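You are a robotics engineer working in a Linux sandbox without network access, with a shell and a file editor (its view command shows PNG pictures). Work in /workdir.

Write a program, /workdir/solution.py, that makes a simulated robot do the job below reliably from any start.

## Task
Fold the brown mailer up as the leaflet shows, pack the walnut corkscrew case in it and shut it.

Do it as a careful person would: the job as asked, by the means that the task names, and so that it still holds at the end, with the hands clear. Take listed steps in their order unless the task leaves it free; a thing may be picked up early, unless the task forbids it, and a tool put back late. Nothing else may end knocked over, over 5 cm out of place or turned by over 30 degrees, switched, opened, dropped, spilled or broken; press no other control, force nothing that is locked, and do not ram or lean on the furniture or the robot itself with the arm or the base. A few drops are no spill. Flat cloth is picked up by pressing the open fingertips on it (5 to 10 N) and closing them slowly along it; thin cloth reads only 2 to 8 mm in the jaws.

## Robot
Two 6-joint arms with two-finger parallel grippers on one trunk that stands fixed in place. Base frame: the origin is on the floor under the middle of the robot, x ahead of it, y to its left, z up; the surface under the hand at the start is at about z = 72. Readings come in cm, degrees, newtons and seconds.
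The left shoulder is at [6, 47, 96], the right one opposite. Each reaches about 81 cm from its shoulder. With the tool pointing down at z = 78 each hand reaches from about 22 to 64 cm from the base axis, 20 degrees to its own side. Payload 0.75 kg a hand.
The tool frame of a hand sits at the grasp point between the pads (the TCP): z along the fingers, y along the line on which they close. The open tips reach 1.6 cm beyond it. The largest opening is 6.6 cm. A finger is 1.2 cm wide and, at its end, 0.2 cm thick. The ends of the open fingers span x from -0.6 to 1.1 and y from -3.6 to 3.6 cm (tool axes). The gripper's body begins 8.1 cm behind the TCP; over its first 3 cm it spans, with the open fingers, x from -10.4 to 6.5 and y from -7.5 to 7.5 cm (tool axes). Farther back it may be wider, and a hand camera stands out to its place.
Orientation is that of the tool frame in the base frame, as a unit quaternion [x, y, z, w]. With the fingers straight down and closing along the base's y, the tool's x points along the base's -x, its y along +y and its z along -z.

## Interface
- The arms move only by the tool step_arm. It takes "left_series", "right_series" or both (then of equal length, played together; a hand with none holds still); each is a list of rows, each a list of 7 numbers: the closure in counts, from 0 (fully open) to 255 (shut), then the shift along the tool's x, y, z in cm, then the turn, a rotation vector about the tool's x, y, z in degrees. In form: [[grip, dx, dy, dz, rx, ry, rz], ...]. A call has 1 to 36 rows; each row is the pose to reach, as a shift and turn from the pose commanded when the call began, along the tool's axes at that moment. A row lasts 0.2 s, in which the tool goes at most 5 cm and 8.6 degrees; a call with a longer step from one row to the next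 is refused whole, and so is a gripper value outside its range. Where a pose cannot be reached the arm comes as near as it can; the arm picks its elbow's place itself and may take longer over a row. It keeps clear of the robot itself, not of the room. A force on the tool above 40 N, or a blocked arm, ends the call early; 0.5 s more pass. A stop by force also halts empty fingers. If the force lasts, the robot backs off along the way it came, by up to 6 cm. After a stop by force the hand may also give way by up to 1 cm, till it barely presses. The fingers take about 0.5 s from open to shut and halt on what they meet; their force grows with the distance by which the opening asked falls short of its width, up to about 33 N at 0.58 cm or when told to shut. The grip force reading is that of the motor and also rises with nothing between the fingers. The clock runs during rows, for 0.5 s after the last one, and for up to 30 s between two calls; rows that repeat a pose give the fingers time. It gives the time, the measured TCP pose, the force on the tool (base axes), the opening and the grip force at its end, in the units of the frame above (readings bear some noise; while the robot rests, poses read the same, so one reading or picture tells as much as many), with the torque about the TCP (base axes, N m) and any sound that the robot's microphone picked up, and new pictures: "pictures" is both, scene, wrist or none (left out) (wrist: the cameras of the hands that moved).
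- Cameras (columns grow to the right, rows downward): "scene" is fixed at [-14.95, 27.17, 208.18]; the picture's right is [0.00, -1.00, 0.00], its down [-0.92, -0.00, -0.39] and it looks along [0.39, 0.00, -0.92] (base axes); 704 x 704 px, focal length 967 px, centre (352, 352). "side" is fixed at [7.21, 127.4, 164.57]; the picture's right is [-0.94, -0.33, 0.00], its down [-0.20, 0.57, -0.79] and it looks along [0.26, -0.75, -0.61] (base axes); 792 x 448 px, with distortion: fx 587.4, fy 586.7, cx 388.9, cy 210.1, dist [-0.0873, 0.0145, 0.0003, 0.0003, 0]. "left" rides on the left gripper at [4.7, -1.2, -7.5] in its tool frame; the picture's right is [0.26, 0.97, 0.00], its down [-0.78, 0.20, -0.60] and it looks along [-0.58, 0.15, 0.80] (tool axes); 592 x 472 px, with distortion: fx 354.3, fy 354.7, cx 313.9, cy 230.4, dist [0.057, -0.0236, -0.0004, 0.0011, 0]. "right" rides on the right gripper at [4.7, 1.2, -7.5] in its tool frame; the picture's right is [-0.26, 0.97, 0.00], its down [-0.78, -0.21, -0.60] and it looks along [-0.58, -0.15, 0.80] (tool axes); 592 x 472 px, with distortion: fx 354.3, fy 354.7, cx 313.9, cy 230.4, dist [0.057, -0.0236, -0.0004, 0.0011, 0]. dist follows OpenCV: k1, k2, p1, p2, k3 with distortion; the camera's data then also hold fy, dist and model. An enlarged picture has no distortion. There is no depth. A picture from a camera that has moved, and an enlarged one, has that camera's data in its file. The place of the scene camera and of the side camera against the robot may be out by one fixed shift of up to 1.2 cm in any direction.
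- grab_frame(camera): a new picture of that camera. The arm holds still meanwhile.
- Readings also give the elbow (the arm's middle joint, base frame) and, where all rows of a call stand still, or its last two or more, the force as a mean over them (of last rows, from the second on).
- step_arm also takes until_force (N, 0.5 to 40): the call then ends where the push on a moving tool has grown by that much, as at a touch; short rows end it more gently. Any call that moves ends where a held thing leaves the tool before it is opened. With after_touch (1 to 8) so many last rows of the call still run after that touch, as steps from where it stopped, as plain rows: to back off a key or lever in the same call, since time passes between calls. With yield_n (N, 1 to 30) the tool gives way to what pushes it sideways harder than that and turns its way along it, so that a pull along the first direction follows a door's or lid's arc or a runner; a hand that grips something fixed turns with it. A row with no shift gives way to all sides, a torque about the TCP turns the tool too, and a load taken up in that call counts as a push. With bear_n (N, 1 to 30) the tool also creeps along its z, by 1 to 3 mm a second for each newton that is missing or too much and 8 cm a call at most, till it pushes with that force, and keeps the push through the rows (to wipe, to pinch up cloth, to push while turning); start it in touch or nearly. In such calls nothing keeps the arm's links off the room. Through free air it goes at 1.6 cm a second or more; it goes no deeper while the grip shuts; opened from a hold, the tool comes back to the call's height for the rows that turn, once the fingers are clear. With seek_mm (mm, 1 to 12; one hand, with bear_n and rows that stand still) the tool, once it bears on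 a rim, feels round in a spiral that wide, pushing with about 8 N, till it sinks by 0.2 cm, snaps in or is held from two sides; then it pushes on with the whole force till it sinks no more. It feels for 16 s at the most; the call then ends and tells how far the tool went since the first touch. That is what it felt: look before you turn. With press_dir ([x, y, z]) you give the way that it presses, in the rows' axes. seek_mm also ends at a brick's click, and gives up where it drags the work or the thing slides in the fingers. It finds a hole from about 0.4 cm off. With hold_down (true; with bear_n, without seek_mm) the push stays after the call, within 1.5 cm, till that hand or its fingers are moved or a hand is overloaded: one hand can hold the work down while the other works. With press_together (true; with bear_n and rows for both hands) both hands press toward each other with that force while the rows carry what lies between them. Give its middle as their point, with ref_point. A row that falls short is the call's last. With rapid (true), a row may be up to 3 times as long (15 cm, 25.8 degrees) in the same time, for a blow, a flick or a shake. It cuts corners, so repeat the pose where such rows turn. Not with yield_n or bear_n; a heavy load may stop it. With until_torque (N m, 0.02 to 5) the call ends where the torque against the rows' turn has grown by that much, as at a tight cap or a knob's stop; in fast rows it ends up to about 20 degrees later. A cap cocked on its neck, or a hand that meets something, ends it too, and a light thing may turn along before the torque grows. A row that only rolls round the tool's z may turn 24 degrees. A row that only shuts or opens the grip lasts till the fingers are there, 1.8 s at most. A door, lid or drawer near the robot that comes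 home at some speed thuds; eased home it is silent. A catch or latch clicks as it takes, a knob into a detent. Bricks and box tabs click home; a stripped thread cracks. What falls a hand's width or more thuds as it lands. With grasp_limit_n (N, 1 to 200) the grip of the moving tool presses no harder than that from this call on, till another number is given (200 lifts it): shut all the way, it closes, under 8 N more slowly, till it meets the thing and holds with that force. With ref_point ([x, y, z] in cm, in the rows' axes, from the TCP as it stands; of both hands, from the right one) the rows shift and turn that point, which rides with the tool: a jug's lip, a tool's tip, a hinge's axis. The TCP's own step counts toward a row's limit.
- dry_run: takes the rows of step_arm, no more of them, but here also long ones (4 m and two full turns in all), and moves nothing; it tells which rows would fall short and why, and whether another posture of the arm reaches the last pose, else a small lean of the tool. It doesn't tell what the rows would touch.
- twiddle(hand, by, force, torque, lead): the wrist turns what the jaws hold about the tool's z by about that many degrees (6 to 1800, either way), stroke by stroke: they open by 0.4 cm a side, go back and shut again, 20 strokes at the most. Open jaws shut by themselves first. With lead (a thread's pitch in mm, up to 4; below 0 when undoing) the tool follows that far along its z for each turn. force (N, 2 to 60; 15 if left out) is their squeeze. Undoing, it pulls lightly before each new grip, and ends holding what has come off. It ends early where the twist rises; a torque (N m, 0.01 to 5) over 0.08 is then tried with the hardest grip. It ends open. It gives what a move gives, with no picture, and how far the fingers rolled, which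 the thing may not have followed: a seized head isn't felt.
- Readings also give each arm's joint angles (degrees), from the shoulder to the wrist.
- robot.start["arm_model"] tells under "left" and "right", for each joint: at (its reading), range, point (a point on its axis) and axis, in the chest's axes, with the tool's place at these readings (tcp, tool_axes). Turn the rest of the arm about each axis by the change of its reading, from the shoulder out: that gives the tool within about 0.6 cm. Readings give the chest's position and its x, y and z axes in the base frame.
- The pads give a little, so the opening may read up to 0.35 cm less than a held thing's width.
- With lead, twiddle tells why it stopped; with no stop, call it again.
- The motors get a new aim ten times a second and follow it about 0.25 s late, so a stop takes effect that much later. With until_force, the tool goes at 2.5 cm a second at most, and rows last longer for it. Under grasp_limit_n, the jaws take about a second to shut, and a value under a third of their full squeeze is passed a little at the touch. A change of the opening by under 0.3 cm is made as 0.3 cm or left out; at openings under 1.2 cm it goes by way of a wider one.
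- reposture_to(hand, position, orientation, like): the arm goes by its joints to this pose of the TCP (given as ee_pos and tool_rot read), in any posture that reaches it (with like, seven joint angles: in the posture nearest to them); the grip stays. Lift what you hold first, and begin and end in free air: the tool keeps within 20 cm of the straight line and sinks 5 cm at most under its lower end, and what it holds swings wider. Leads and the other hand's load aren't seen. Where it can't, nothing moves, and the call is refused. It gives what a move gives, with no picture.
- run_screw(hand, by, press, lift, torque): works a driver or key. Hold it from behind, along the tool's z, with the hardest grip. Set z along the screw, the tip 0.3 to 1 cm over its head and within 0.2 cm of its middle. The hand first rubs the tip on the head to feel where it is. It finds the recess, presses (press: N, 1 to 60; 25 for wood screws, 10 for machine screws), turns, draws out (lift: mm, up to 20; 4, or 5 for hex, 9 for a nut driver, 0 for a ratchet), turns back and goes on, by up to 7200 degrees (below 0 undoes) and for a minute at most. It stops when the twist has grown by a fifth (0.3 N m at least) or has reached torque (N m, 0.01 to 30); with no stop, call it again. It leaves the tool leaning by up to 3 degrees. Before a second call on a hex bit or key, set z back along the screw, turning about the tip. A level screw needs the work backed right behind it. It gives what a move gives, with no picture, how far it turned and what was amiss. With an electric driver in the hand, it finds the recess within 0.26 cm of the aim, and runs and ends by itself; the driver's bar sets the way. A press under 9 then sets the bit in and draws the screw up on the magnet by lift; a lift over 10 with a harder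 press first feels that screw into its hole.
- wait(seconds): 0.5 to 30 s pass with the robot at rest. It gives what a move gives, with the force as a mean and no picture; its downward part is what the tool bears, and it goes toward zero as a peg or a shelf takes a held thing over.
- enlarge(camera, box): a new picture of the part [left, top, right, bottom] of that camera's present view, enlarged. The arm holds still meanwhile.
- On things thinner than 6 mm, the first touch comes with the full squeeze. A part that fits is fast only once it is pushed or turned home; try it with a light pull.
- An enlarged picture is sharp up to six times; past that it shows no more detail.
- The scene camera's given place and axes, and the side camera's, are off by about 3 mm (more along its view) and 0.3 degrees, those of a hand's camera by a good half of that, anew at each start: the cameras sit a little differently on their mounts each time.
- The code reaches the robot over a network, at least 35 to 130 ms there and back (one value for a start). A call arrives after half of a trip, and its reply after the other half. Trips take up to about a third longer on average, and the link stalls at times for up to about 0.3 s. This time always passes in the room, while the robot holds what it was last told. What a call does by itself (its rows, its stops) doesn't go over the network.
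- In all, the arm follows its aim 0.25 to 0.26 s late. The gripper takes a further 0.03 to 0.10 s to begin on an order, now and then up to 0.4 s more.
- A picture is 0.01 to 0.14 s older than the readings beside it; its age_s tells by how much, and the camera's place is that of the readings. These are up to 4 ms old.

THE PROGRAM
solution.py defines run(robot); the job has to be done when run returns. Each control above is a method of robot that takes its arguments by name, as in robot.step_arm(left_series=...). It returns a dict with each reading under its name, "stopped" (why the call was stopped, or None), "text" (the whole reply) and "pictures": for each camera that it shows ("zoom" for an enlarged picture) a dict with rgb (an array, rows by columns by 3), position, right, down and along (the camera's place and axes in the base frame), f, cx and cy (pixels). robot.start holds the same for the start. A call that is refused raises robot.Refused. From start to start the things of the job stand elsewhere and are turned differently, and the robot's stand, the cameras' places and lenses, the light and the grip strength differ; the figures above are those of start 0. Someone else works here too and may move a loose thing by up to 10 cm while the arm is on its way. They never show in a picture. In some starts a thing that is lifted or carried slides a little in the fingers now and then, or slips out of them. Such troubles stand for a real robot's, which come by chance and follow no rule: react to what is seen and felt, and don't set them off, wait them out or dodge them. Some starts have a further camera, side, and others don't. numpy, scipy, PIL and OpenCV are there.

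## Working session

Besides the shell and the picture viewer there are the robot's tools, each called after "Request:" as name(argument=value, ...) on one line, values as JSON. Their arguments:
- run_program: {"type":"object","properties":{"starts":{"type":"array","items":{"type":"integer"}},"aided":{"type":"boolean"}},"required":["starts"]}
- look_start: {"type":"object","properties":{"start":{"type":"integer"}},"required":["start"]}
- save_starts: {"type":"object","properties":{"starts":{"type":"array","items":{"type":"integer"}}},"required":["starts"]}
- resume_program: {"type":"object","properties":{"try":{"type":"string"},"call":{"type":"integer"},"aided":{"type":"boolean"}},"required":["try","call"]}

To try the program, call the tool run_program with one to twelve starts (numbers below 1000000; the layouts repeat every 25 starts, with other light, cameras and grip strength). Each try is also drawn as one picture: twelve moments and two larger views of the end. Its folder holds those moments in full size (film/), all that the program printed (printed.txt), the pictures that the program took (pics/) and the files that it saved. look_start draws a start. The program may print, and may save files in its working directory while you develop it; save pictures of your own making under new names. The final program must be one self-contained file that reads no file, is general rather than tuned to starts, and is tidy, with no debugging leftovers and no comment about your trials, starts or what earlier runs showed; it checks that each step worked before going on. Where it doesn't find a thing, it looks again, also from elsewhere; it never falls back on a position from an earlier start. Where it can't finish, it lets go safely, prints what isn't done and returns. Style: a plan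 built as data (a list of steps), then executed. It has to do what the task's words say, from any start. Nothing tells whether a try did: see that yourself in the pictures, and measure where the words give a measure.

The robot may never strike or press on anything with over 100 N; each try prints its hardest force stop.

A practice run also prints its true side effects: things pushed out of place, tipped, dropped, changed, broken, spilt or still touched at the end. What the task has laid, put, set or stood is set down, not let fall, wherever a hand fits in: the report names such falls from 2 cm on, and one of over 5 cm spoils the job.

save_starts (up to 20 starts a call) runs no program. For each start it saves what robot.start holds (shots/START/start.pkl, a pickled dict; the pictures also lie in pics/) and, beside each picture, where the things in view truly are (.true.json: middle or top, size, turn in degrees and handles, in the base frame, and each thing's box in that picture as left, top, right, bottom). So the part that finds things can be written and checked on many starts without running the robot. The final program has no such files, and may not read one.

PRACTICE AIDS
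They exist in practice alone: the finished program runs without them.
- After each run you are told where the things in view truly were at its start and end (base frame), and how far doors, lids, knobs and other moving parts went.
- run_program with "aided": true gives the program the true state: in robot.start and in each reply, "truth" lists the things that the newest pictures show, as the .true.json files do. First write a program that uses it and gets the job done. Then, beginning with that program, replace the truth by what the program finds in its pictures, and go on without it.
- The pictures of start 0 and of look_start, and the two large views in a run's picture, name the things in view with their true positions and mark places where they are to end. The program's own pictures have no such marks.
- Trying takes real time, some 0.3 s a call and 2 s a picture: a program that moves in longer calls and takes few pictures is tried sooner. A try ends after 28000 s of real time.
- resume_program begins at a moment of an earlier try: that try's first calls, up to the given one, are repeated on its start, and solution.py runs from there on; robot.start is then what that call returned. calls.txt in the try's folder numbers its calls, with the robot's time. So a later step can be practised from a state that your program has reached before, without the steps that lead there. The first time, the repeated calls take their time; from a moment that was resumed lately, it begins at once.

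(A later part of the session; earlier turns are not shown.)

View /workdir/v/a.png

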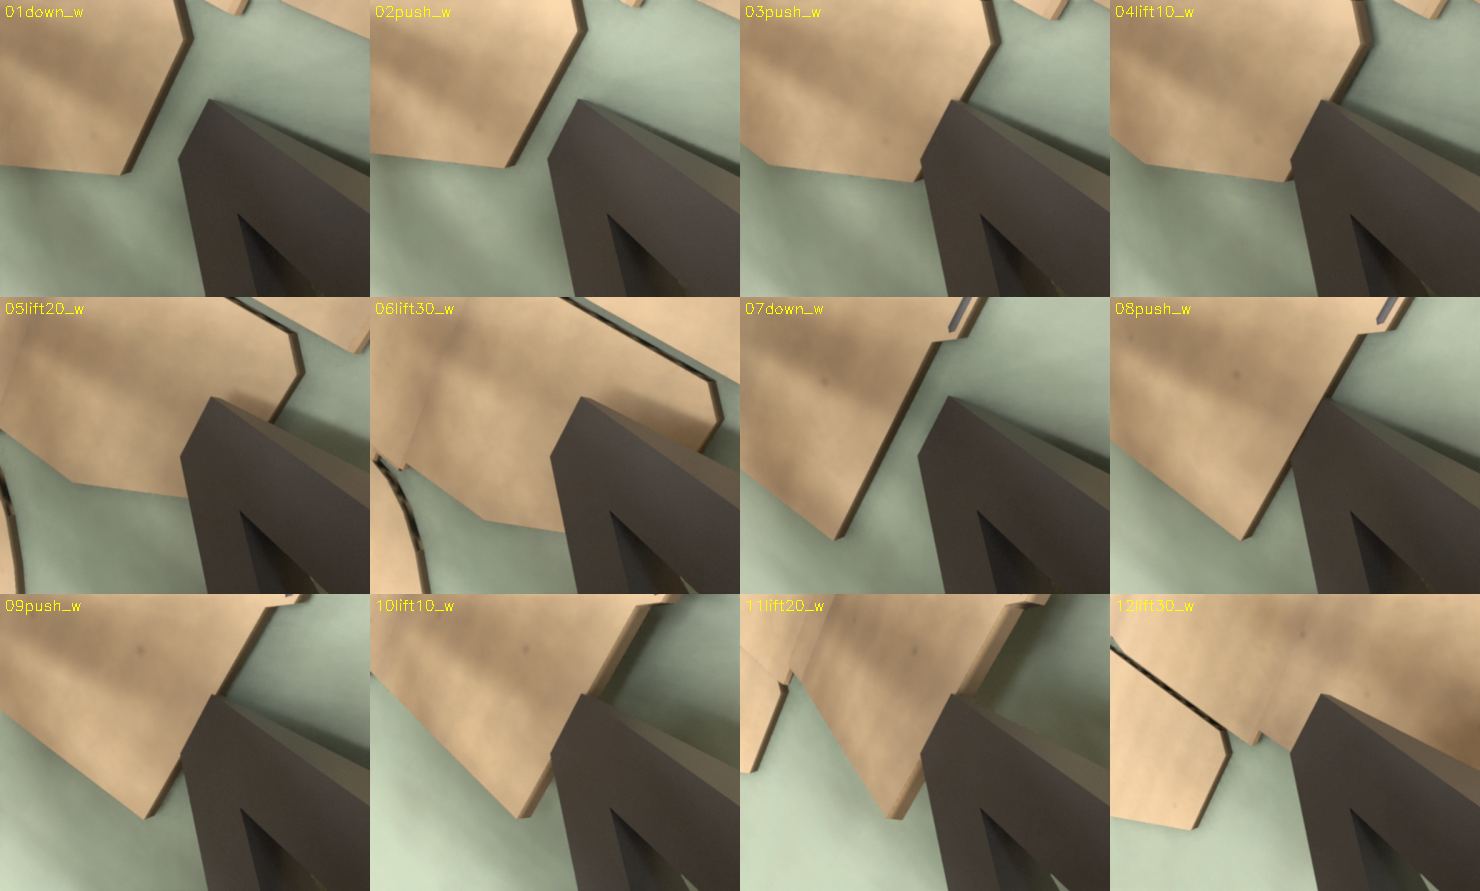

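```bash
cd /workdir; ls; ls runs; cat b.sh; wc -l src/* dev/*; cat src/a_geom.py src/b_arm.py
```

```text
__pycache__
b.sh
dev
pics
runs
shots
solution.py
src
start0
state
v
003_start0
004_start0
005_start0
005_start18
006_start0
007_start0
008_start0
009_start0
010_start0
011_start0
012_start0
#!/bin/bash
cd /workdir; cat src/[a-y]_*.py dev/devlib.py dev/$1.py > solution.py; python3 -m py_compile solution.py
   89 src/a_geom.py
  165 src/b_arm.py
  140 src/c_see.py
  116 src/d_job.py
   42 dev/devlib.py
   13 dev/e1.py
   23 dev/e2.py
   18 dev/e3.py
   26 dev/e4.py
   16 dev/e5.py
   58 dev/fit0.py
   32 dev/fit1.py
   26 dev/fit2.py
   64 dev/lib0.py
   10 dev/mont.py
    9 dev/t1.py
   23 dev/t2.py
   20 dev/u.py
  890 total
from math import acos, atan2, cos, degrees, hypot, radians, sin

import cv2
import numpy as np
from scipy.ndimage import map_coordinates
from scipy.optimize import least_squares
from scipy.spatial.transform import Rotation

TABLE = 72.0
HANDS = ("left", "right")
SIDE = {"left": -1, "right": 1}


class Failed(Exception):
    """A step did not work and cannot be made good."""


# ---------------------------------------------------------------- geometry

def unit(v):
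    v = np.asarray(v, float)
    return v / np.linalg.norm(v)


def wrap(a, period=360.0):
    return (a + period / 2) % period - period / 2


def rot(vec):
    """Rotation matrix of a rotation vector in degrees."""
    return cv2.Rodrigues(np.radians(np.asarray(vec, float)))[0]


def rotvec(R):
    return np.degrees(Rotation.from_matrix(R).as_rotvec())


def rot_y(a):
    c, s = cos(radians(a)), sin(radians(a))
    return np.array([[c, 0, s], [0, 1, 0], [-s, 0, c]])


def rot_z(a):
    c, s = cos(radians(a)), sin(radians(a))
    return np.array([[c, -s, 0], [s, c, 0], [0, 0, 1]])


def pose(p=(0, 0, 0), R=np.eye(3)):
    T = np.eye(4)
    T[:3, :3], T[:3, 3] = R, p
    return T


def inv(T):
    return pose(-T[:3, :3].T @ T[:3, 3], T[:3, :3].T)


def apply(T, points):
    return np.asarray(points, float) @ T[:3, :3].T + T[:3, 3]


def nudge(x):
    """Pose of a shift and a rotation vector."""
    return pose(x[:3], rot(x[3:6]))


def flat(x, y, yaw):
    """Pose of a thing that lies on the table."""
    return pose((x, y, TABLE), rot_z(yaw))


def yaw_of(T):
    return degrees(atan2(T[1, 0], T[0, 0]))


def aim(heading, lean, roll=0.0):
    """Tool axes: fingers down, leaning towards a heading; at roll 0 the jaws close across the heading."""
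    return rot_z(heading) @ rot_y(180 - lean) @ rot_z(roll)


def blend(A, B, s):
    return pose(A[:3, 3] + s * (B[:3, 3] - A[:3, 3]), A[:3, :3] @ rot(s * rotvec(A[:3, :3].T @ B[:3, :3])))


def apart(A, B):
    """Distance and angle between two poses."""
    return np.linalg.norm(A[:3, 3] - B[:3, 3]), np.linalg.norm(rotvec(A[:3, :3].T @ B[:3, :3]))


# ---------------------------------------------------------------- the arms

class Arm:
    """Kinematics of one arm, with the errors of its readings."""

    def __init__(self, hand, start):
        model = start["arm_model"][hand]
        point = np.array(model["point"]) + start["chest position"]
        self.hand, self.side = hand, SIDE[hand]
        self.shoulder = point[1]
        upper = point[3] - point[1]
        self.upper = np.linalg.norm(upper)
        self.crook = degrees(acos(upper[2] / self.upper)) * np.sign(upper[0]) - model["at"][1]
        self.fore = np.linalg.norm(point[5] - point[3])
        self.tool = np.linalg.norm(np.array(model["tcp"]) + start["chest position"] - point[5])
        self.range = np.delete(model["range"], 2, 0)
        self.offset = np.zeros(6)       # true joint angles less the readings
        self.shift = np.zeros(3)        # true place of the shoulder less the nominal one
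        self.mount = np.zeros(6)        # error of the hand camera's mount
        self.take(start)
        self.commanded = self.read.copy()
        self.goal = self.q.copy()       # readings that the last move aimed at
        self.drag = np.zeros(6)         # the way that each joint last moved
        self.lag = np.array([0.15, 0.75, 0.3, 0.35, 0.3, 0.3])      # degrees by which friction holds each joint back
        self.sag = np.array([0, 0.25, -0.1, 0, 0.1, 0])             # degrees by which each rests off its command
        self.grip = 0

    def take(self, reply):
        self.read = pose(reply[self.hand + "_ee_pos"], Rotation.from_quat(reply[self.hand + "_tool_rot"]).as_matrix())
        self.q = np.delete(reply[self.hand + "_joint angles"], 2).astype(float)
        self.gap = reply[self.hand + "_finger_gap"]
        self.force = np.array(reply[self.hand + "_wrist_force"])

    def links(self, q):
        """Elbow, wrist and tool pose at nominal joint angles."""
        waist = rot_z(self.side * q[0])
        fore = waist @ rot_y(q[1] + q[2])
        R = fore @ rot_z(self.side * q[3]) @ rot_y(q[4]) @ rot_z(self.side * q[5])
        elbow = self.shoulder + self.upper * (waist @ rot_y(q[1] + self.crook))[:, 2]
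        wrist = elbow + self.fore * fore[:, 2]
        return elbow, wrist, pose(wrist + self.tool * R[:, 2], R)

    def forward(self, q):
        return self.links(q)[2]

    def true_at(self, q, read=None):
        """Where the tool truly is at these readings."""
        T = pose(self.shift) @ self.forward(q + self.offset)
        return T if read is None else T @ inv(self.forward(q)) @ read

    def true(self):
        return self.true_at(self.q, self.read)

    def learn(self):
        """Put the miss at the end of a move through free air down to friction and sag."""
        q = self.solve(self.true(), self.q)
        if q is not None and abs(self.q[4]) > 12:
            miss = np.clip(q - self.goal, -0.8, 0.8)
            self.sag = self.sag + 0.4 * miss
            self.lag = np.clip(self.lag - 0.3 * miss * self.drag, 0.05, 1.3)

    def solve(self, T, near):
        """Readings at which the tool is truly at T, or None where it is out of reach."""
        w = T[:3, 3] - self.tool * T[:3, 2] - self.shoulder - self.shift
        d = np.linalg.norm(w)
        if not 12 < d < self.upper + self.fore - 0.8:
            return None
        heading, drop = degrees(atan2(w[1], w[0])), degrees(atan2(hypot(w[0], w[1]), w[2]))
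        lift = drop - degrees(acos((self.upper ** 2 + d * d - self.fore ** 2) / (2 * self.upper * d))) - self.crook
        fore = drop + degrees(acos((self.fore ** 2 + d * d - self.upper ** 2) / (2 * self.fore * d)))
        M = (rot_z(heading) @ rot_y(fore)).T @ T[:3, :3]
        found = []
        for s in (1, -1):
            q = np.array([self.side * heading, lift, fore - lift,
                          self.side * degrees(atan2(s * M[1, 2], s * M[0, 2])),
                          s * degrees(acos(np.clip(M[2, 2], -1, 1))),
                          self.side * degrees(atan2(s * M[2, 1], -s * M[2, 0]))]) - self.offset
            found.append(q)
        q = min(found, key=lambda c: np.abs(c - near)[3:].sum())
        return q if np.all(q > self.range[:, 0] + 2) and np.all(q < self.range[:, 1] - 2) else None


class Rig:
    """Both arms and the cameras."""

    def __init__(self, robot):
        self.robot = robot
        self.arms = {h: Arm(h, robot.start) for h in HANDS}
        self.reply = robot.start

    def take(self, reply):
        self.reply = reply
        for arm in self.arms.values():
            arm.take(reply)
        return reply

    def joint_path(self, hand, way, speed, spin):
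        """Joint readings, one set a row, along straight lines through the true poses of the way."""
        arm = self.arms[hand]
        q, A, path = arm.goal, arm.true_at(arm.goal), []
        for B in way:
            far, turn = apart(A, B)
            n = max(1, int(np.ceil(max(far / speed, turn / spin) / 0.2)))
            for i in range(1, n + 1):
                q = arm.solve(blend(A, B, i / n), q)
                if q is None:
                    raise Failed(f"the {hand} hand cannot reach {np.round(B[:3, 3], 1)}")
                path.append(q)
            A = B
        return path

    def swing_path(self, hand, q):
        """Joint readings, one set a row, along a straight line in joint space."""
        arm = self.arms[hand]
        fine = [arm.forward(arm.goal + s * (q - arm.goal)) for s in np.linspace(0, 1, 13)]
        far, turn = 12 * np.max([apart(A, B) for A, B in zip(fine, fine[1:])], 0)
        n = max(2, int(np.ceil(max(far / 4.2, turn / 7.2, np.abs(q - arm.goal).max() / 10))))
        return [arm.goal + (q - arm.goal) * i / n for i in range(1, n + 1)]

    def play(self, paths, grips=None, free=False, **options):
        """Play joint paths together, leading each joint by its friction."""
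        n = max(len(p) for p in paths.values())
        for first in range(0, n, 36):
            series = {}
            for hand, path in paths.items():
                arm = self.arms[hand]
                back, rows = inv(arm.commanded), []
                for i in range(first, min(first + 36, n)):
                    q = path[min(i, len(path) - 1)]
                    arm.drag = np.clip(arm.drag + (q - arm.goal) / 0.15, -1, 1)
                    arm.goal, arm.commanded = q, arm.forward(q + arm.lag * arm.drag - arm.sag)
                    if grips and hand in grips:
                        arm.grip = grips[hand]
                    step = back @ arm.commanded
                    rows.append([int(arm.grip), *map(float, step[:3, 3]), *map(float, rotvec(step[:3, :3]))])
                series[hand + "_series"] = rows
            self.take(self.robot.step_arm(**series, **options))
            if self.reply["stopped"]:
                for hand in paths:
                    arm = self.arms[hand]
                    arm.goal, arm.commanded, arm.drag = arm.q.copy(), arm.read.copy(), np.zeros(6)
                return False
        for hand in paths if free else ():
            self.arms[hand].learn()
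        return True

    def move(self, ways, speed=12.0, spin=34.0, grips=None, **options):
        """Move the hands through true poses."""
        ways = {h: w if isinstance(w, list) else [w] for h, w in ways.items()}
        return self.play({h: self.joint_path(h, w, speed, spin) for h, w in ways.items()}, grips, **options)

    def swing(self, goals, grips=None):
        """Move the hands through free air to true poses."""
        paths = {}
        for hand, T in goals.items():
            q = self.arms[hand].solve(T, np.array([0, 0, 0, 0, 45, 0]))
            if q is None:
                raise Failed(f"the {hand} hand cannot reach {np.round(T[:3, 3], 1)}")
            paths[hand] = self.swing_path(hand, q)
        return self.play(paths, grips, free=True)

    def rest(self, hand, rows=1, grip=None, **options):
        return self.play({hand: [self.arms[hand].goal] * rows}, None if grip is None else {hand: grip}, **options)
```

```bash
cd /workdir; cat src/c_see.py src/d_job.py; cat dev/devlib.py dev/e3.py dev/e4.py dev/mont.py dev/u.py
```

```text
# ---------------------------------------------------------------- pictures

class View:
    """A picture with its camera."""

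    def __init__(self, picture):
        self.rgb = np.asarray(picture["rgb"])
        self.f = np.array([picture["f"], picture.get("fy", picture["f"])])
        self.centre = np.array([picture["cx"], picture["cy"]]) - 0.5
        self.dist = picture.get("dist")
        axes = np.stack([picture["right"], picture["down"], picture["along"]], 1)
        self.pose = pose(picture["position"], Rotation.from_matrix(axes).as_matrix())
        self.size = np.array(self.rgb.shape[1::-1])
        image = cv2.GaussianBlur(self.rgb.astype(np.float32), (0, 0), 0.8)
        self.light = image.mean(2)
        self.warm = np.log((image[..., 0] + 6) / (image[..., 1] + 6))

    def project(self, points, camera=None):
        c = apply(inv(self.pose if camera is None else camera), points)
        depth = np.maximum(c[..., 2], 0.3 * np.linalg.norm(c, axis=-1))
        x, y = c[..., 0] / depth, c[..., 1] / depth
        if self.dist is not None:
            k1, k2, p1, p2, k3 = self.dist
            r = np.minimum(x * x + y * y, 2.0)
            g = 1 + r * (k1 + r * (k2 + r * k3))
            x, y = x * g + 2 * p1 * x * y + p2 * (r + 2 * x * x), y * g + p1 * (r + 2 * y * y) + 2 * p2 * x * y
        return np.stack([x, y], -1) * self.f + self.centre

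    def inside(self, uv, margin=3):
        return np.all((uv > margin) & (uv < self.size - margin), -1)

    @staticmethod
    def at(image, uv):
        return map_coordinates(image, [uv[..., 1], uv[..., 0]], order=1, mode="nearest")


CARD = 0.3     # thickness of the board
HALF_OUTLINE = [
    (0, -8.88), (0.55, -9.0), (0.9, -9.35), (1.07, -9.95), (8.6, -9.95), (8.6, -9.78), (10.75, -9.65), (13.28, -8.2),
    (13.28, -5.87), (12.9, -5.48), (13.72, -5.33), (13.72, -4.93), (14.3, -4.9), (18.97, -4.62), (18.97, -1),
    (19.25, -0.8), (19.25, 0.8), (18.97, 1), (18.97, 4.62), (14.3, 4.9), (13.72, 4.93), (13.72, 5.33), (12.9, 5.48),
    (13.28, 5.87), (13.28, 8.2), (10.75, 9.65), (8.6, 9.78), (8.6, 9.95), (7.8, 10), (7.8, 10.2), (8.4, 10.35),
    (9.2, 10.8), (10, 11.7), (10.8, 13), (11.63, 14.45), (11.63, 17.9), (7.8, 19.3), (7.8, 20), (7.27, 20),
    (7.27, 22.1), (7.1, 22.95), (6.68, 23.56), (6.05, 24), (5.2, 24.15), (0, 24.15)]
OUTLINE = np.array(HALF_OUTLINE + [(-x, y) for x, y in HALF_OUTLINE[-2:0:-1]])
SLOTS = [np.array([(x - 0.235, -1.08), (x - 0.235, 1.08), (x + 0.235, 1.08), (x + 0.235, -1.08)]) for x in (-8.2, 8.2)]


def edge_points(polygons, height, step=0.3):
    """Points along the longer edges of polygons, with their outward normals."""
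    points, normals = [], []
    for corners in polygons:
        for a, b in zip(corners, np.roll(corners, -1, 0)):
            length = np.linalg.norm(b - a)
            n = int(length / step) if length > 0.7 else 0
            for k in range(n):
                points.append([*(a + (b - a) * (k + 0.5) / n), height])
                normals.append([(b - a)[1] / length, (a - b)[0] / length, 0])
    return np.array(points), np.array(normals)


BLANK_EDGE = edge_points([OUTLINE] + SLOTS, CARD)


def plan_view(view, height, scale):
    """Pixels of a grid of table places, with the grid's first corner."""
    corner = np.array([5.0, -45.0])
    x, y = np.meshgrid(np.arange(0, 80, 1 / scale), np.arange(0, 105, 1 / scale))
    uv = view.project(np.stack([x + corner[0], y + corner[1], np.full_like(x, height)], -1))
    return uv, corner


def table_tone(warm, light):
    """The commonest tone among the greenest parts: that of the table."""
    tones = warm[light > 0.6 * np.median(light)]
    tones = tones[tones < np.percentile(tones, 10) + 0.08]
    return np.median(tones)


def search_blank(view):
    """Rough pose of the flat blank, and how well its outline matches."""
    scale = 2
    uv, corner = plan_view(view, TABLE + CARD, scale)
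    seen = view.inside(uv)
    warm, light = view.at(view.warm, uv), view.at(view.light, uv)
    tone = warm - table_tone(warm[seen], light[seen])
    score = ((tone > 0.27) & (tone < 0.65)).astype(np.float32) - (tone < 0.07) * (light > 0.7 * np.median(light[seen]))
    score = cv2.copyMakeBorder((score * seen).astype(np.float32), 60, 60, 60, 60, cv2.BORDER_CONSTANT)
    best = (-1, None)
    for yaw in range(0, 360, 3):
        inner = np.zeros((121, 121), np.uint8)
        cv2.fillPoly(inner, [np.int32((OUTLINE @ rot_z(yaw)[:2, :2].T * scale + 60) * 16)], 1, shift=4)
        ring = cv2.dilate(inner, np.ones((9, 9), np.uint8)) - inner
        shape = (inner / inner.sum() - ring / ring.sum()).astype(np.float32) / 2
        _, top, _, where = cv2.minMaxLoc(cv2.matchTemplate(score, shape, cv2.TM_CCORR))
        if top > best[0]:
            best = (top, flat(*(corner + np.array(where) / scale), yaw))
    return best[1], best[0]


def find_edges(view, camera, points, normals, reach):
    """Where the board truly ends near each model point: the points used, their pixels and the edges' normals."""
    uv = view.project(points, camera)
    along = view.project(points + 0.02 * np.cross([0, 0, 1], normals), camera) - uv
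    across = along[:, ::-1] * [1, -1] / (np.linalg.norm(along, axis=1)[:, None] + 1e-9)
    across *= np.sign(((view.project(points + 0.02 * normals, camera) - uv) * across).sum(1))[:, None]
    rays = points - camera[:3, 3]
    use = np.flatnonzero(view.inside(uv) & (rays @ camera[:3, 2] > 0.6 * np.linalg.norm(rays, axis=1)))
    if len(use) < 10:
        return use[:0], uv[:0], across[:0]
    steps = np.arange(-reach - 5, reach + 5.1, 0.5)
    line = uv[use, None] + steps[None, :, None] * across[use, None]
    warm, light = view.at(view.warm, line), view.at(view.light, line)
    red = np.maximum(warm - np.percentile(warm, 5) - 0.15, 0) * light
    fall = red[:, 8:-12] - red[:, 12:-8]
    fall = fall * (warm[:, :-20] - warm[:, 20:] > 0.2) * (light[:, 20:] > 0.45 * light[:, :-20])
    k = np.clip(fall.argmax(1), 1, fall.shape[1] - 2)
    a, b, c = (fall[np.arange(len(k)), k + i] for i in (-1, 0, 1))
    offset = steps[10:-10][k] + 0.6 + 0.25 * np.clip((a - c) / np.minimum(a - 2 * b + c, -1e-6), -1, 1)
    good = b > 0.06 * np.median(light[:, :-20])
    return use[good], (uv[use] + offset[:, None] * across[use])[good], across[use][good]


def fit_outline(view, camera_of, spread, reaches):
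    """Fit the parameters of a camera pose in the blank's frame to the blank's outline."""
    points, normals = BLANK_EDGE
    x, found = np.zeros(len(spread)), None
    for reach in reaches:
        use, uv, across = found = find_edges(view, camera_of(x), points, normals, reach)
        if len(use) < 25:
            return None

        def misfit(x):
            return np.r_[((view.project(points[use], camera_of(x)) - uv) * across).sum(1), x / spread]

        fit = least_squares(misfit, x, loss="cauchy", f_scale=max(0.7, reach / 5))
        x, close = fit.x, np.abs(fit.fun[:len(use)]) < 1.2
    return x, (points[found[0][close]], found[1][close], found[2][close])


# ---------------------------------------------------------------- looking and calibrating

class Eyes:
    """Finds things with the scene camera and calibrates the arms against the flat blank."""

    def __init__(self, rig):
        self.rig, self.robot = rig, rig.robot
        self.scene = View(rig.robot.start["pictures"]["scene"])
        self.camera = self.scene.pose       # the scene camera's pose, corrected once the blank is measured
        self.sights = {h: [] for h in HANDS}

    def grab(self):
        view = View(self.robot.grab_frame(camera="scene")["pictures"]["scene"])
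        view.pose = self.camera
        return view

    def zoom(self, points):
        """An enlarged picture of the part of the scene that holds these points."""
        uv = self.scene.project(points, self.camera)
        middle, half = (uv.max(0) + uv.min(0)) / 2, (uv.max(0) - uv.min(0)).max() / 2 + 8
        half = min(max(half, self.scene.size.min() / 12), self.scene.size.min() / 2)
        middle = np.clip(middle, half, self.scene.size - half)
        box = [int(v) for v in (*(middle - half), *(middle + half))]
        view = View(self.robot.enlarge(camera="scene", box=box)["pictures"]["zoom"])
        view.pose = self.camera
        return view

    def find_blank(self, first=False):
        """Pose of the flat blank."""
        rough, match = search_blank(self.grab())
        if match < 0.5:
            raise Failed("the flat mailer is not in sight")
        view = self.zoom(apply(rough, np.c_[OUTLINE, np.zeros(len(OUTLINE))]))

        def placed(x):
            return rough @ pose((x[0], x[1], 0), rot_z(x[2]))

        def camera(x):
            return pose(x[3] * view.pose[:3, 2]) @ view.pose if first else view.pose

        fit = fit_outline(view, lambda x: inv(placed(x)) @ camera(x), np.array([2, 2, 5, 1.0]), (20, 8, 4, 2))
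        if fit is None:
            raise Failed("the mailer's outline is not clear")
        self.camera = camera(fit[0])
        return placed(fit[0])

    def sight(self, hand, blank):
        """Take a picture of the blank from the hand and add it to the arm's calibration."""
        arm = self.rig.arms[hand]
        view = View(self.robot.grab_frame(camera=hand)["pictures"][hand])
        mount = inv(arm.read) @ view.pose
        guess = inv(blank) @ arm.true() @ mount @ nudge(arm.mount)
        if len(self.sights[hand]) < 2:
            guess = self.line_up(view, guess)
        fit = fit_outline(view, lambda x: guess @ nudge(x), np.array([1, 1, 1, 3, 3, 3.0]), (30, 15, 7, 3, 2))
        if fit is None or len(fit[1][0]) < 60:
            return False
        points, uv, across = fit[1]
        self.sights[hand].append((view, arm.q, arm.read, mount, apply(blank, points), uv, across))
        self.calibrate(hand)
        return True

    @staticmethod
    def line_up(view, camera):
        """Turn a badly known camera till the blank's outline lies between board and table."""
        points, normals = BLANK_EDGE[0][:-14:3], BLANK_EDGE[1][:-14:3]
        tone = view.warm - table_tone(view.warm[::4, ::4], view.light[::4, ::4])
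        score = ((tone > 0.25) * 1.0 - (tone < 0.1)) * (view.light > 0.45 * np.percentile(view.light, 80))

        def match(C):
            inner, outer = view.project(points - 0.6 * normals, C), view.project(points + 0.6 * normals, C)
            seen = view.inside(inner) & view.inside(outer)
            return (view.at(score, inner[seen]) - view.at(score, outer[seen])).sum()

        steps = np.arange(-9, 9.1, 1.5)
        return max((camera @ pose(R=rot([a, b, c])) for a in steps for b in steps for c in (-5, -2.5, 0, 2.5, 5)), key=match)

    def calibrate(self, hand):
        arm = self.rig.arms[hand]
        spread = np.array([1, 1, 1, 3, 3, 3, 1, 1, 0.6, 0.15, 0.15, 0.15, 0.2, 0.2, 0.2])

        def misfit(x):
            arm.offset, arm.shift, arm.mount = x[:6], x[6:9], x[9:15]
            out = [x[:15] / spread, x[15:] / np.tile([0.04, 0.04, 0.04, 0.12, 0.12, 0.12], len(self.sights[hand]))]
            for own, (view, q, read, mount, points, uv, across) in zip(x[15:].reshape(-1, 6), self.sights[hand]):
                camera = arm.true_at(q, read) @ mount @ nudge(arm.mount) @ nudge(own)
                out.append(((view.project(points, camera) - uv) * across).sum(1) / 1.5)
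            return np.concatenate(out)

        start = np.r_[arm.offset, arm.shift, arm.mount, np.zeros(6 * len(self.sights[hand]))]
        fit = least_squares(misfit, start, max_nfev=8)
        misfit(fit.x)
        self.residual = fit.x[15:].reshape(-1, 6)


def survey_poses(arm, blank):
    """Poses from which the hand's camera sees the blank, with the wrist turned various ways."""
    middle = apply(blank, [0, 4, 0])
    ray = middle - arm.shoulder
    heading = degrees(atan2(ray[1], ray[0]))
    poses = []
    for back, height, lean, roll in ((12, 21, 0, 0), (8, 16, 10, 55), (7, 12, 25, 0), (8, 16, 10, -55), (6, 19, -12, 0)):
        R = aim(heading, lean, roll)
        for nearer in range(0, 24, 3):
            T = pose(middle + back * unit(R[:, 0] * [1, 1, 0]) - nearer * unit(ray * [1, 1, 0]) + [0, 0, height], R)
            T[0, 3] = max(T[0, 3], 25)
            if arm.solve(pose(2 * unit(ray)) @ T, arm.q) is not None:
                poses.append(T)
                break
    return poses


def parked(hand):
    return pose((29, -SIDE[hand] * 33, TABLE + 32), aim(SIDE[hand] * 31, 0))


import pickle, time, os
np.set_printoptions(precision=2, suppress=True, linewidth=200)
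LOG=[]
def say(*a):
    LOG.append(' '.join(str(x) for x in a))
    open('log.txt','a').write(LOG[-1]+'\n')
SHORT={'brown mailer '+k:v for k,v in {'front wall':'F','back wall':'B','lid':'lid','tuck flap':'tuck','left front ear':'lfe','right front ear':'rfe','left back ear':'lbe','right back ear':'rbe','left outer wall':'lo','left wall top':'lt','left inner wall':'li','right outer wall':'ro','right wall top':'rt','right inner wall':'ri','left lid wing':'lw','right lid wing':'rw'}.items()}
def angles(reply,least=1):
    T=reply.get('truth') or []
    m=[t for t in T if t['name']=='brown mailer']
    return ' '.join(f"{SHORT[t['name']]}={t['now']:.0f}" for t in sorted(T,key=lambda t:t['name']) if t['name'] in SHORT and abs(t['now'])>=least)+(f" @{m[0]['centre']} {m[0]['yaw']} t{m[0].get('tilt')}" if m else '')
def snap(rig,eyes,name,centre,half=16,cams=('scene','side')):
    for cam in cams:
        c=rig.robot.start['pictures'][cam] if cam in rig.robot.start.get('pictures',{}) else CAMS[cam]
        v=View(c); uv=v.project(np.array(centre,float)); r=v.f[0]*half/np.linalg.norm(centre-v.pose[:3,3]); W,H=v.size; rx=r*W/H
        u=np.clip(uv[0],rx,W-rx); w=np.clip(uv[1],r,H-r)
        rep=rig.robot.enlarge(camera=cam,box=[int(u-rx),int(w-r),int(u+rx),int(w+r)])
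        cv2.imwrite(f'{name}_{cam}.png',rep['pictures']['zoom']['rgb'][:,:,::-1])
    return rep
CAMS={}
def save_state(name,rig,eyes,**kw):
    st=dict(arms=rig.arms,camera=eyes.camera,cams={k:dict(v) for k,v in (rig.robot.start['pictures'] if not CAMS else CAMS).items()},kw=kw)
    st['arms']={h:dict(a.__dict__) for h,a in rig.arms.items()}
    pickle.dump(st,open(name+'.pkl','wb'))
    say('saved',name,'t',rig.reply['time'])
def load_state(path,robot):
    st=pickle.load(open(path,'rb')); CAMS.update(st['cams'])
    rig=Rig.__new__(Rig); rig.robot=robot; rig.reply=robot.start; rig.arms={}
    for h,d in st['arms'].items():
        a=Arm.__new__(Arm); a.lag=np.array([0.15, 0.75, 0.3, 0.35, 0.3, 0.3]); a.sag=np.array([0, 0.25, -0.1, 0, 0.1, 0]); a.__dict__.update(d); rig.arms[h]=a
    eyes=Eyes.__new__(Eyes); eyes.rig=rig; eyes.robot=robot; eyes.scene=View(CAMS['scene']); eyes.camera=st['camera']; eyes.sights={h:[] for h in HANDS}
    return rig,eyes,st['kw']
TIP=np.array([0.25,0,1.6])
def tip(p,R,off=TIP): return pose(np.asarray(p,float)-R@off,R)
def wsnap(rig,h,name,off,half=70):
    """enlarged wrist picture round a tool point"""
    sg=-SIDE[h]
    right=np.array([.26*sg,.97,0]); down=np.array([-.78,.2*sg,-.6]); along=np.array([-.58,.15*sg,.8]); d=np.array(off)-[4.7,-1.2*sg,-7.5]
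    u=354*(d@right)/(d@along)+314; v=354*(d@down)/(d@along)+230
    u=np.clip(u,half*1.25,592-half*1.25); v=np.clip(v,half,472-half)
    r=rig.robot.enlarge(camera=h,box=[int(u-half*1.25),int(v-half),int(u+half*1.25),int(v+half)])
    cv2.imwrite(f'{name}_w.png',r['pictures']['zoom']['rgb'][:,:,::-1]); return r
def run(robot):
    say(os.getcwd(), os.path.exists('/workdir/src'))
    rig=Rig(robot); eyes=Eyes(rig)
    rig.swing({h:parked(h) for h in HANDS})
    B=eyes.find_blank(first=True); say(B[:3,3],yaw_of(B),eyes.camera[:3,3]-eyes.scene.pose[:3,3])
    for h in HANDS:
        arm=rig.arms[h]
        for T in survey_poses(arm,B):
            rig.swing({h:T}); t=time.time(); ok=eyes.sight(h,B)
            say(h,ok,'lag',arm.q-arm.goal,'off',arm.offset,arm.shift,arm.mount,round(time.time()-t,1))
        say(eyes.residual)
        rig.swing({h:parked(h)})
    for h in HANDS:
        T=B@tip([SIDE[h]*10,0,22],aim(90+SIDE[h]*30,20)); rig.swing({h:T},{h:255})
    for h in HANDS:
        T=B@tip([SIDE[h]*10,0,12],aim(90+SIDE[h]*30,20)); rig.swing({h:T},{h:255})
    rig.take(robot.wait(seconds=0.5))
    save_state('s1',rig,eyes,B=B)
def run(robot):
    rig,eyes,kw=load_state('/workdir/runs/007_start0/s1.pkl',robot); B=kw['B']
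    rig.arms['left'].shift[2]-=.27; rig.arms['right'].shift[2]-=.19
    off=TIP; n=[0]
    def rep(tag,h='left',pic=False):
        a=rig.arms[h]; T=inv(B)@a.true()
        say(tag,'tip',apply(T,off),'F',B[:3,:3].T@a.force,angles(rig.reply),rig.reply['stopped'] or '')
        if pic: n[0]+=1; wsnap(rig,h,f'{n[0]:02d}{tag}',off)
    RH=aim(165,12)
    rig.move({'right':[B@tip([5.5,0,3],RH)],'left':[B@tip([-20.5,2.5,4],aim(0,20,-90))]},grips={'right':0},free=True)
    rig.move({'right':[B@tip([5.5,0,.8],RH)]},speed=5,free=True); p0=rig.arms['right'].true()[:3,3]
    rig.move({'right':[B@tip([5.5,0,-.5],RH)]},speed=3,pictures='scene'); rep('hold','right')
    B=pose((rig.arms['right'].true()[:3,3]-p0)*[1,1,0])@B
    off=np.array([.25,3.35,1.6]); R=aim(0,50,-90)
    for name,hx,ex,y in (('ear',-8.48,-13.28,7.1),('side',-8.84,-18.97,2.5)):
        L=hx-ex
        def arc(r,a): return B@tip([hx-r*cos(radians(a)),y,r*sin(radians(a))],R,off)
        def at(x,z): return B@tip([x,y,z],R,off)
        rig.move({'left':[at(ex-.6,4),at(ex-.6,.6)]},grips={'left':0},free=True); rep('over')
        rig.move({'left':[at(ex-.6,-.05)]},speed=3); rep('down',pic=True)
        rig.move({'left':[at(ex+.6,.05)]},speed=2); rep('push',pic=True)
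        rig.move({'left':[at(ex+.9,.3)]},speed=2); rep('push',pic=True)
        for a in (10,20,30):
            rig.move({'left':[arc(L-.9,a)]},speed=2); rep(f'lift{a}',pic=True)
        rig.move({'left':[arc(L+1.2,30)]},speed=3); rep('off')
    save_state('s2',rig,eyes,B=B)
import sys,glob,cv2,numpy as np
d=sorted(glob.glob('/workdir/runs/*'))[-1] if sys.argv[1]=='-' else '/workdir/runs/'+sys.argv[1]
fs=sorted(f for p in sys.argv[4:] for f in glob.glob(d+'/'+p)); cols=int(sys.argv[2]); W=int(sys.argv[3]); ims=[]
for f in fs:
    im=cv2.imread(f); im=cv2.resize(im,(W,int(im.shape[0]*W/im.shape[1])),interpolation=cv2.INTER_AREA)
    im=(255*(im/255.)**0.75).astype(np.uint8)
    cv2.putText(im,f.split('/')[-1][:-4],(4,16),0,.5,(0,255,255),1); ims.append(im)
H=max(i.shape[0] for i in ims); ims=[np.pad(i,((0,H-i.shape[0]),(0,0),(0,0))) for i in ims]
while len(ims)%cols: ims.append(0*ims[0])
cv2.imwrite('/workdir/v/a.png',np.vstack([np.hstack(ims[i:i+cols]) for i in range(0,len(ims),cols)]))
import json,cv2,numpy as np,glob,pickle
def loadpic(path):
    c=json.load(open(path.replace('.png','.json')))
    c={k:(np.array(v) if isinstance(v,list) else v) for k,v in c.items()}
    c['rgb']=cv2.imread(path)[:,:,::-1].copy()
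    return c
def proj(c,P):
    P=np.asarray(P,float); d=P-c['position']
    x=d@c['right']; y=d@c['down']; z=d@c['along']
    x=x/z;y=y/z
    if 'dist' in c and c['dist'] is not None:
        k1,k2,p1,p2,k3=c['dist']; r=x*x+y*y; g=1+k1*r+k2*r*r+k3*r**3
        x,y=x*g+2*p1*x*y+p2*(r+2*x*x), y*g+p1*(r+2*y*y)+2*p2*x*y
    return np.stack([c['f']*x+c['cx'],c.get('fy',c['f'])*y+c['cy']],-1)
def rect(c,o,yaw,x0,x1,y0,y1,s,z=72.28):
    X,Y=np.meshgrid(np.arange(x0,x1,1/s),np.arange(y1,y0,-1/s))
    a=np.radians(yaw)
    P=np.stack([o[0]+X*np.cos(a)-Y*np.sin(a),o[1]+X*np.sin(a)+Y*np.cos(a),0*X+z],-1)
    uv=proj(c,P).astype(np.float32)-0.5
    return cv2.remap(c['rgb'],uv[...,0],uv[...,1],cv2.INTER_LINEAR)
```

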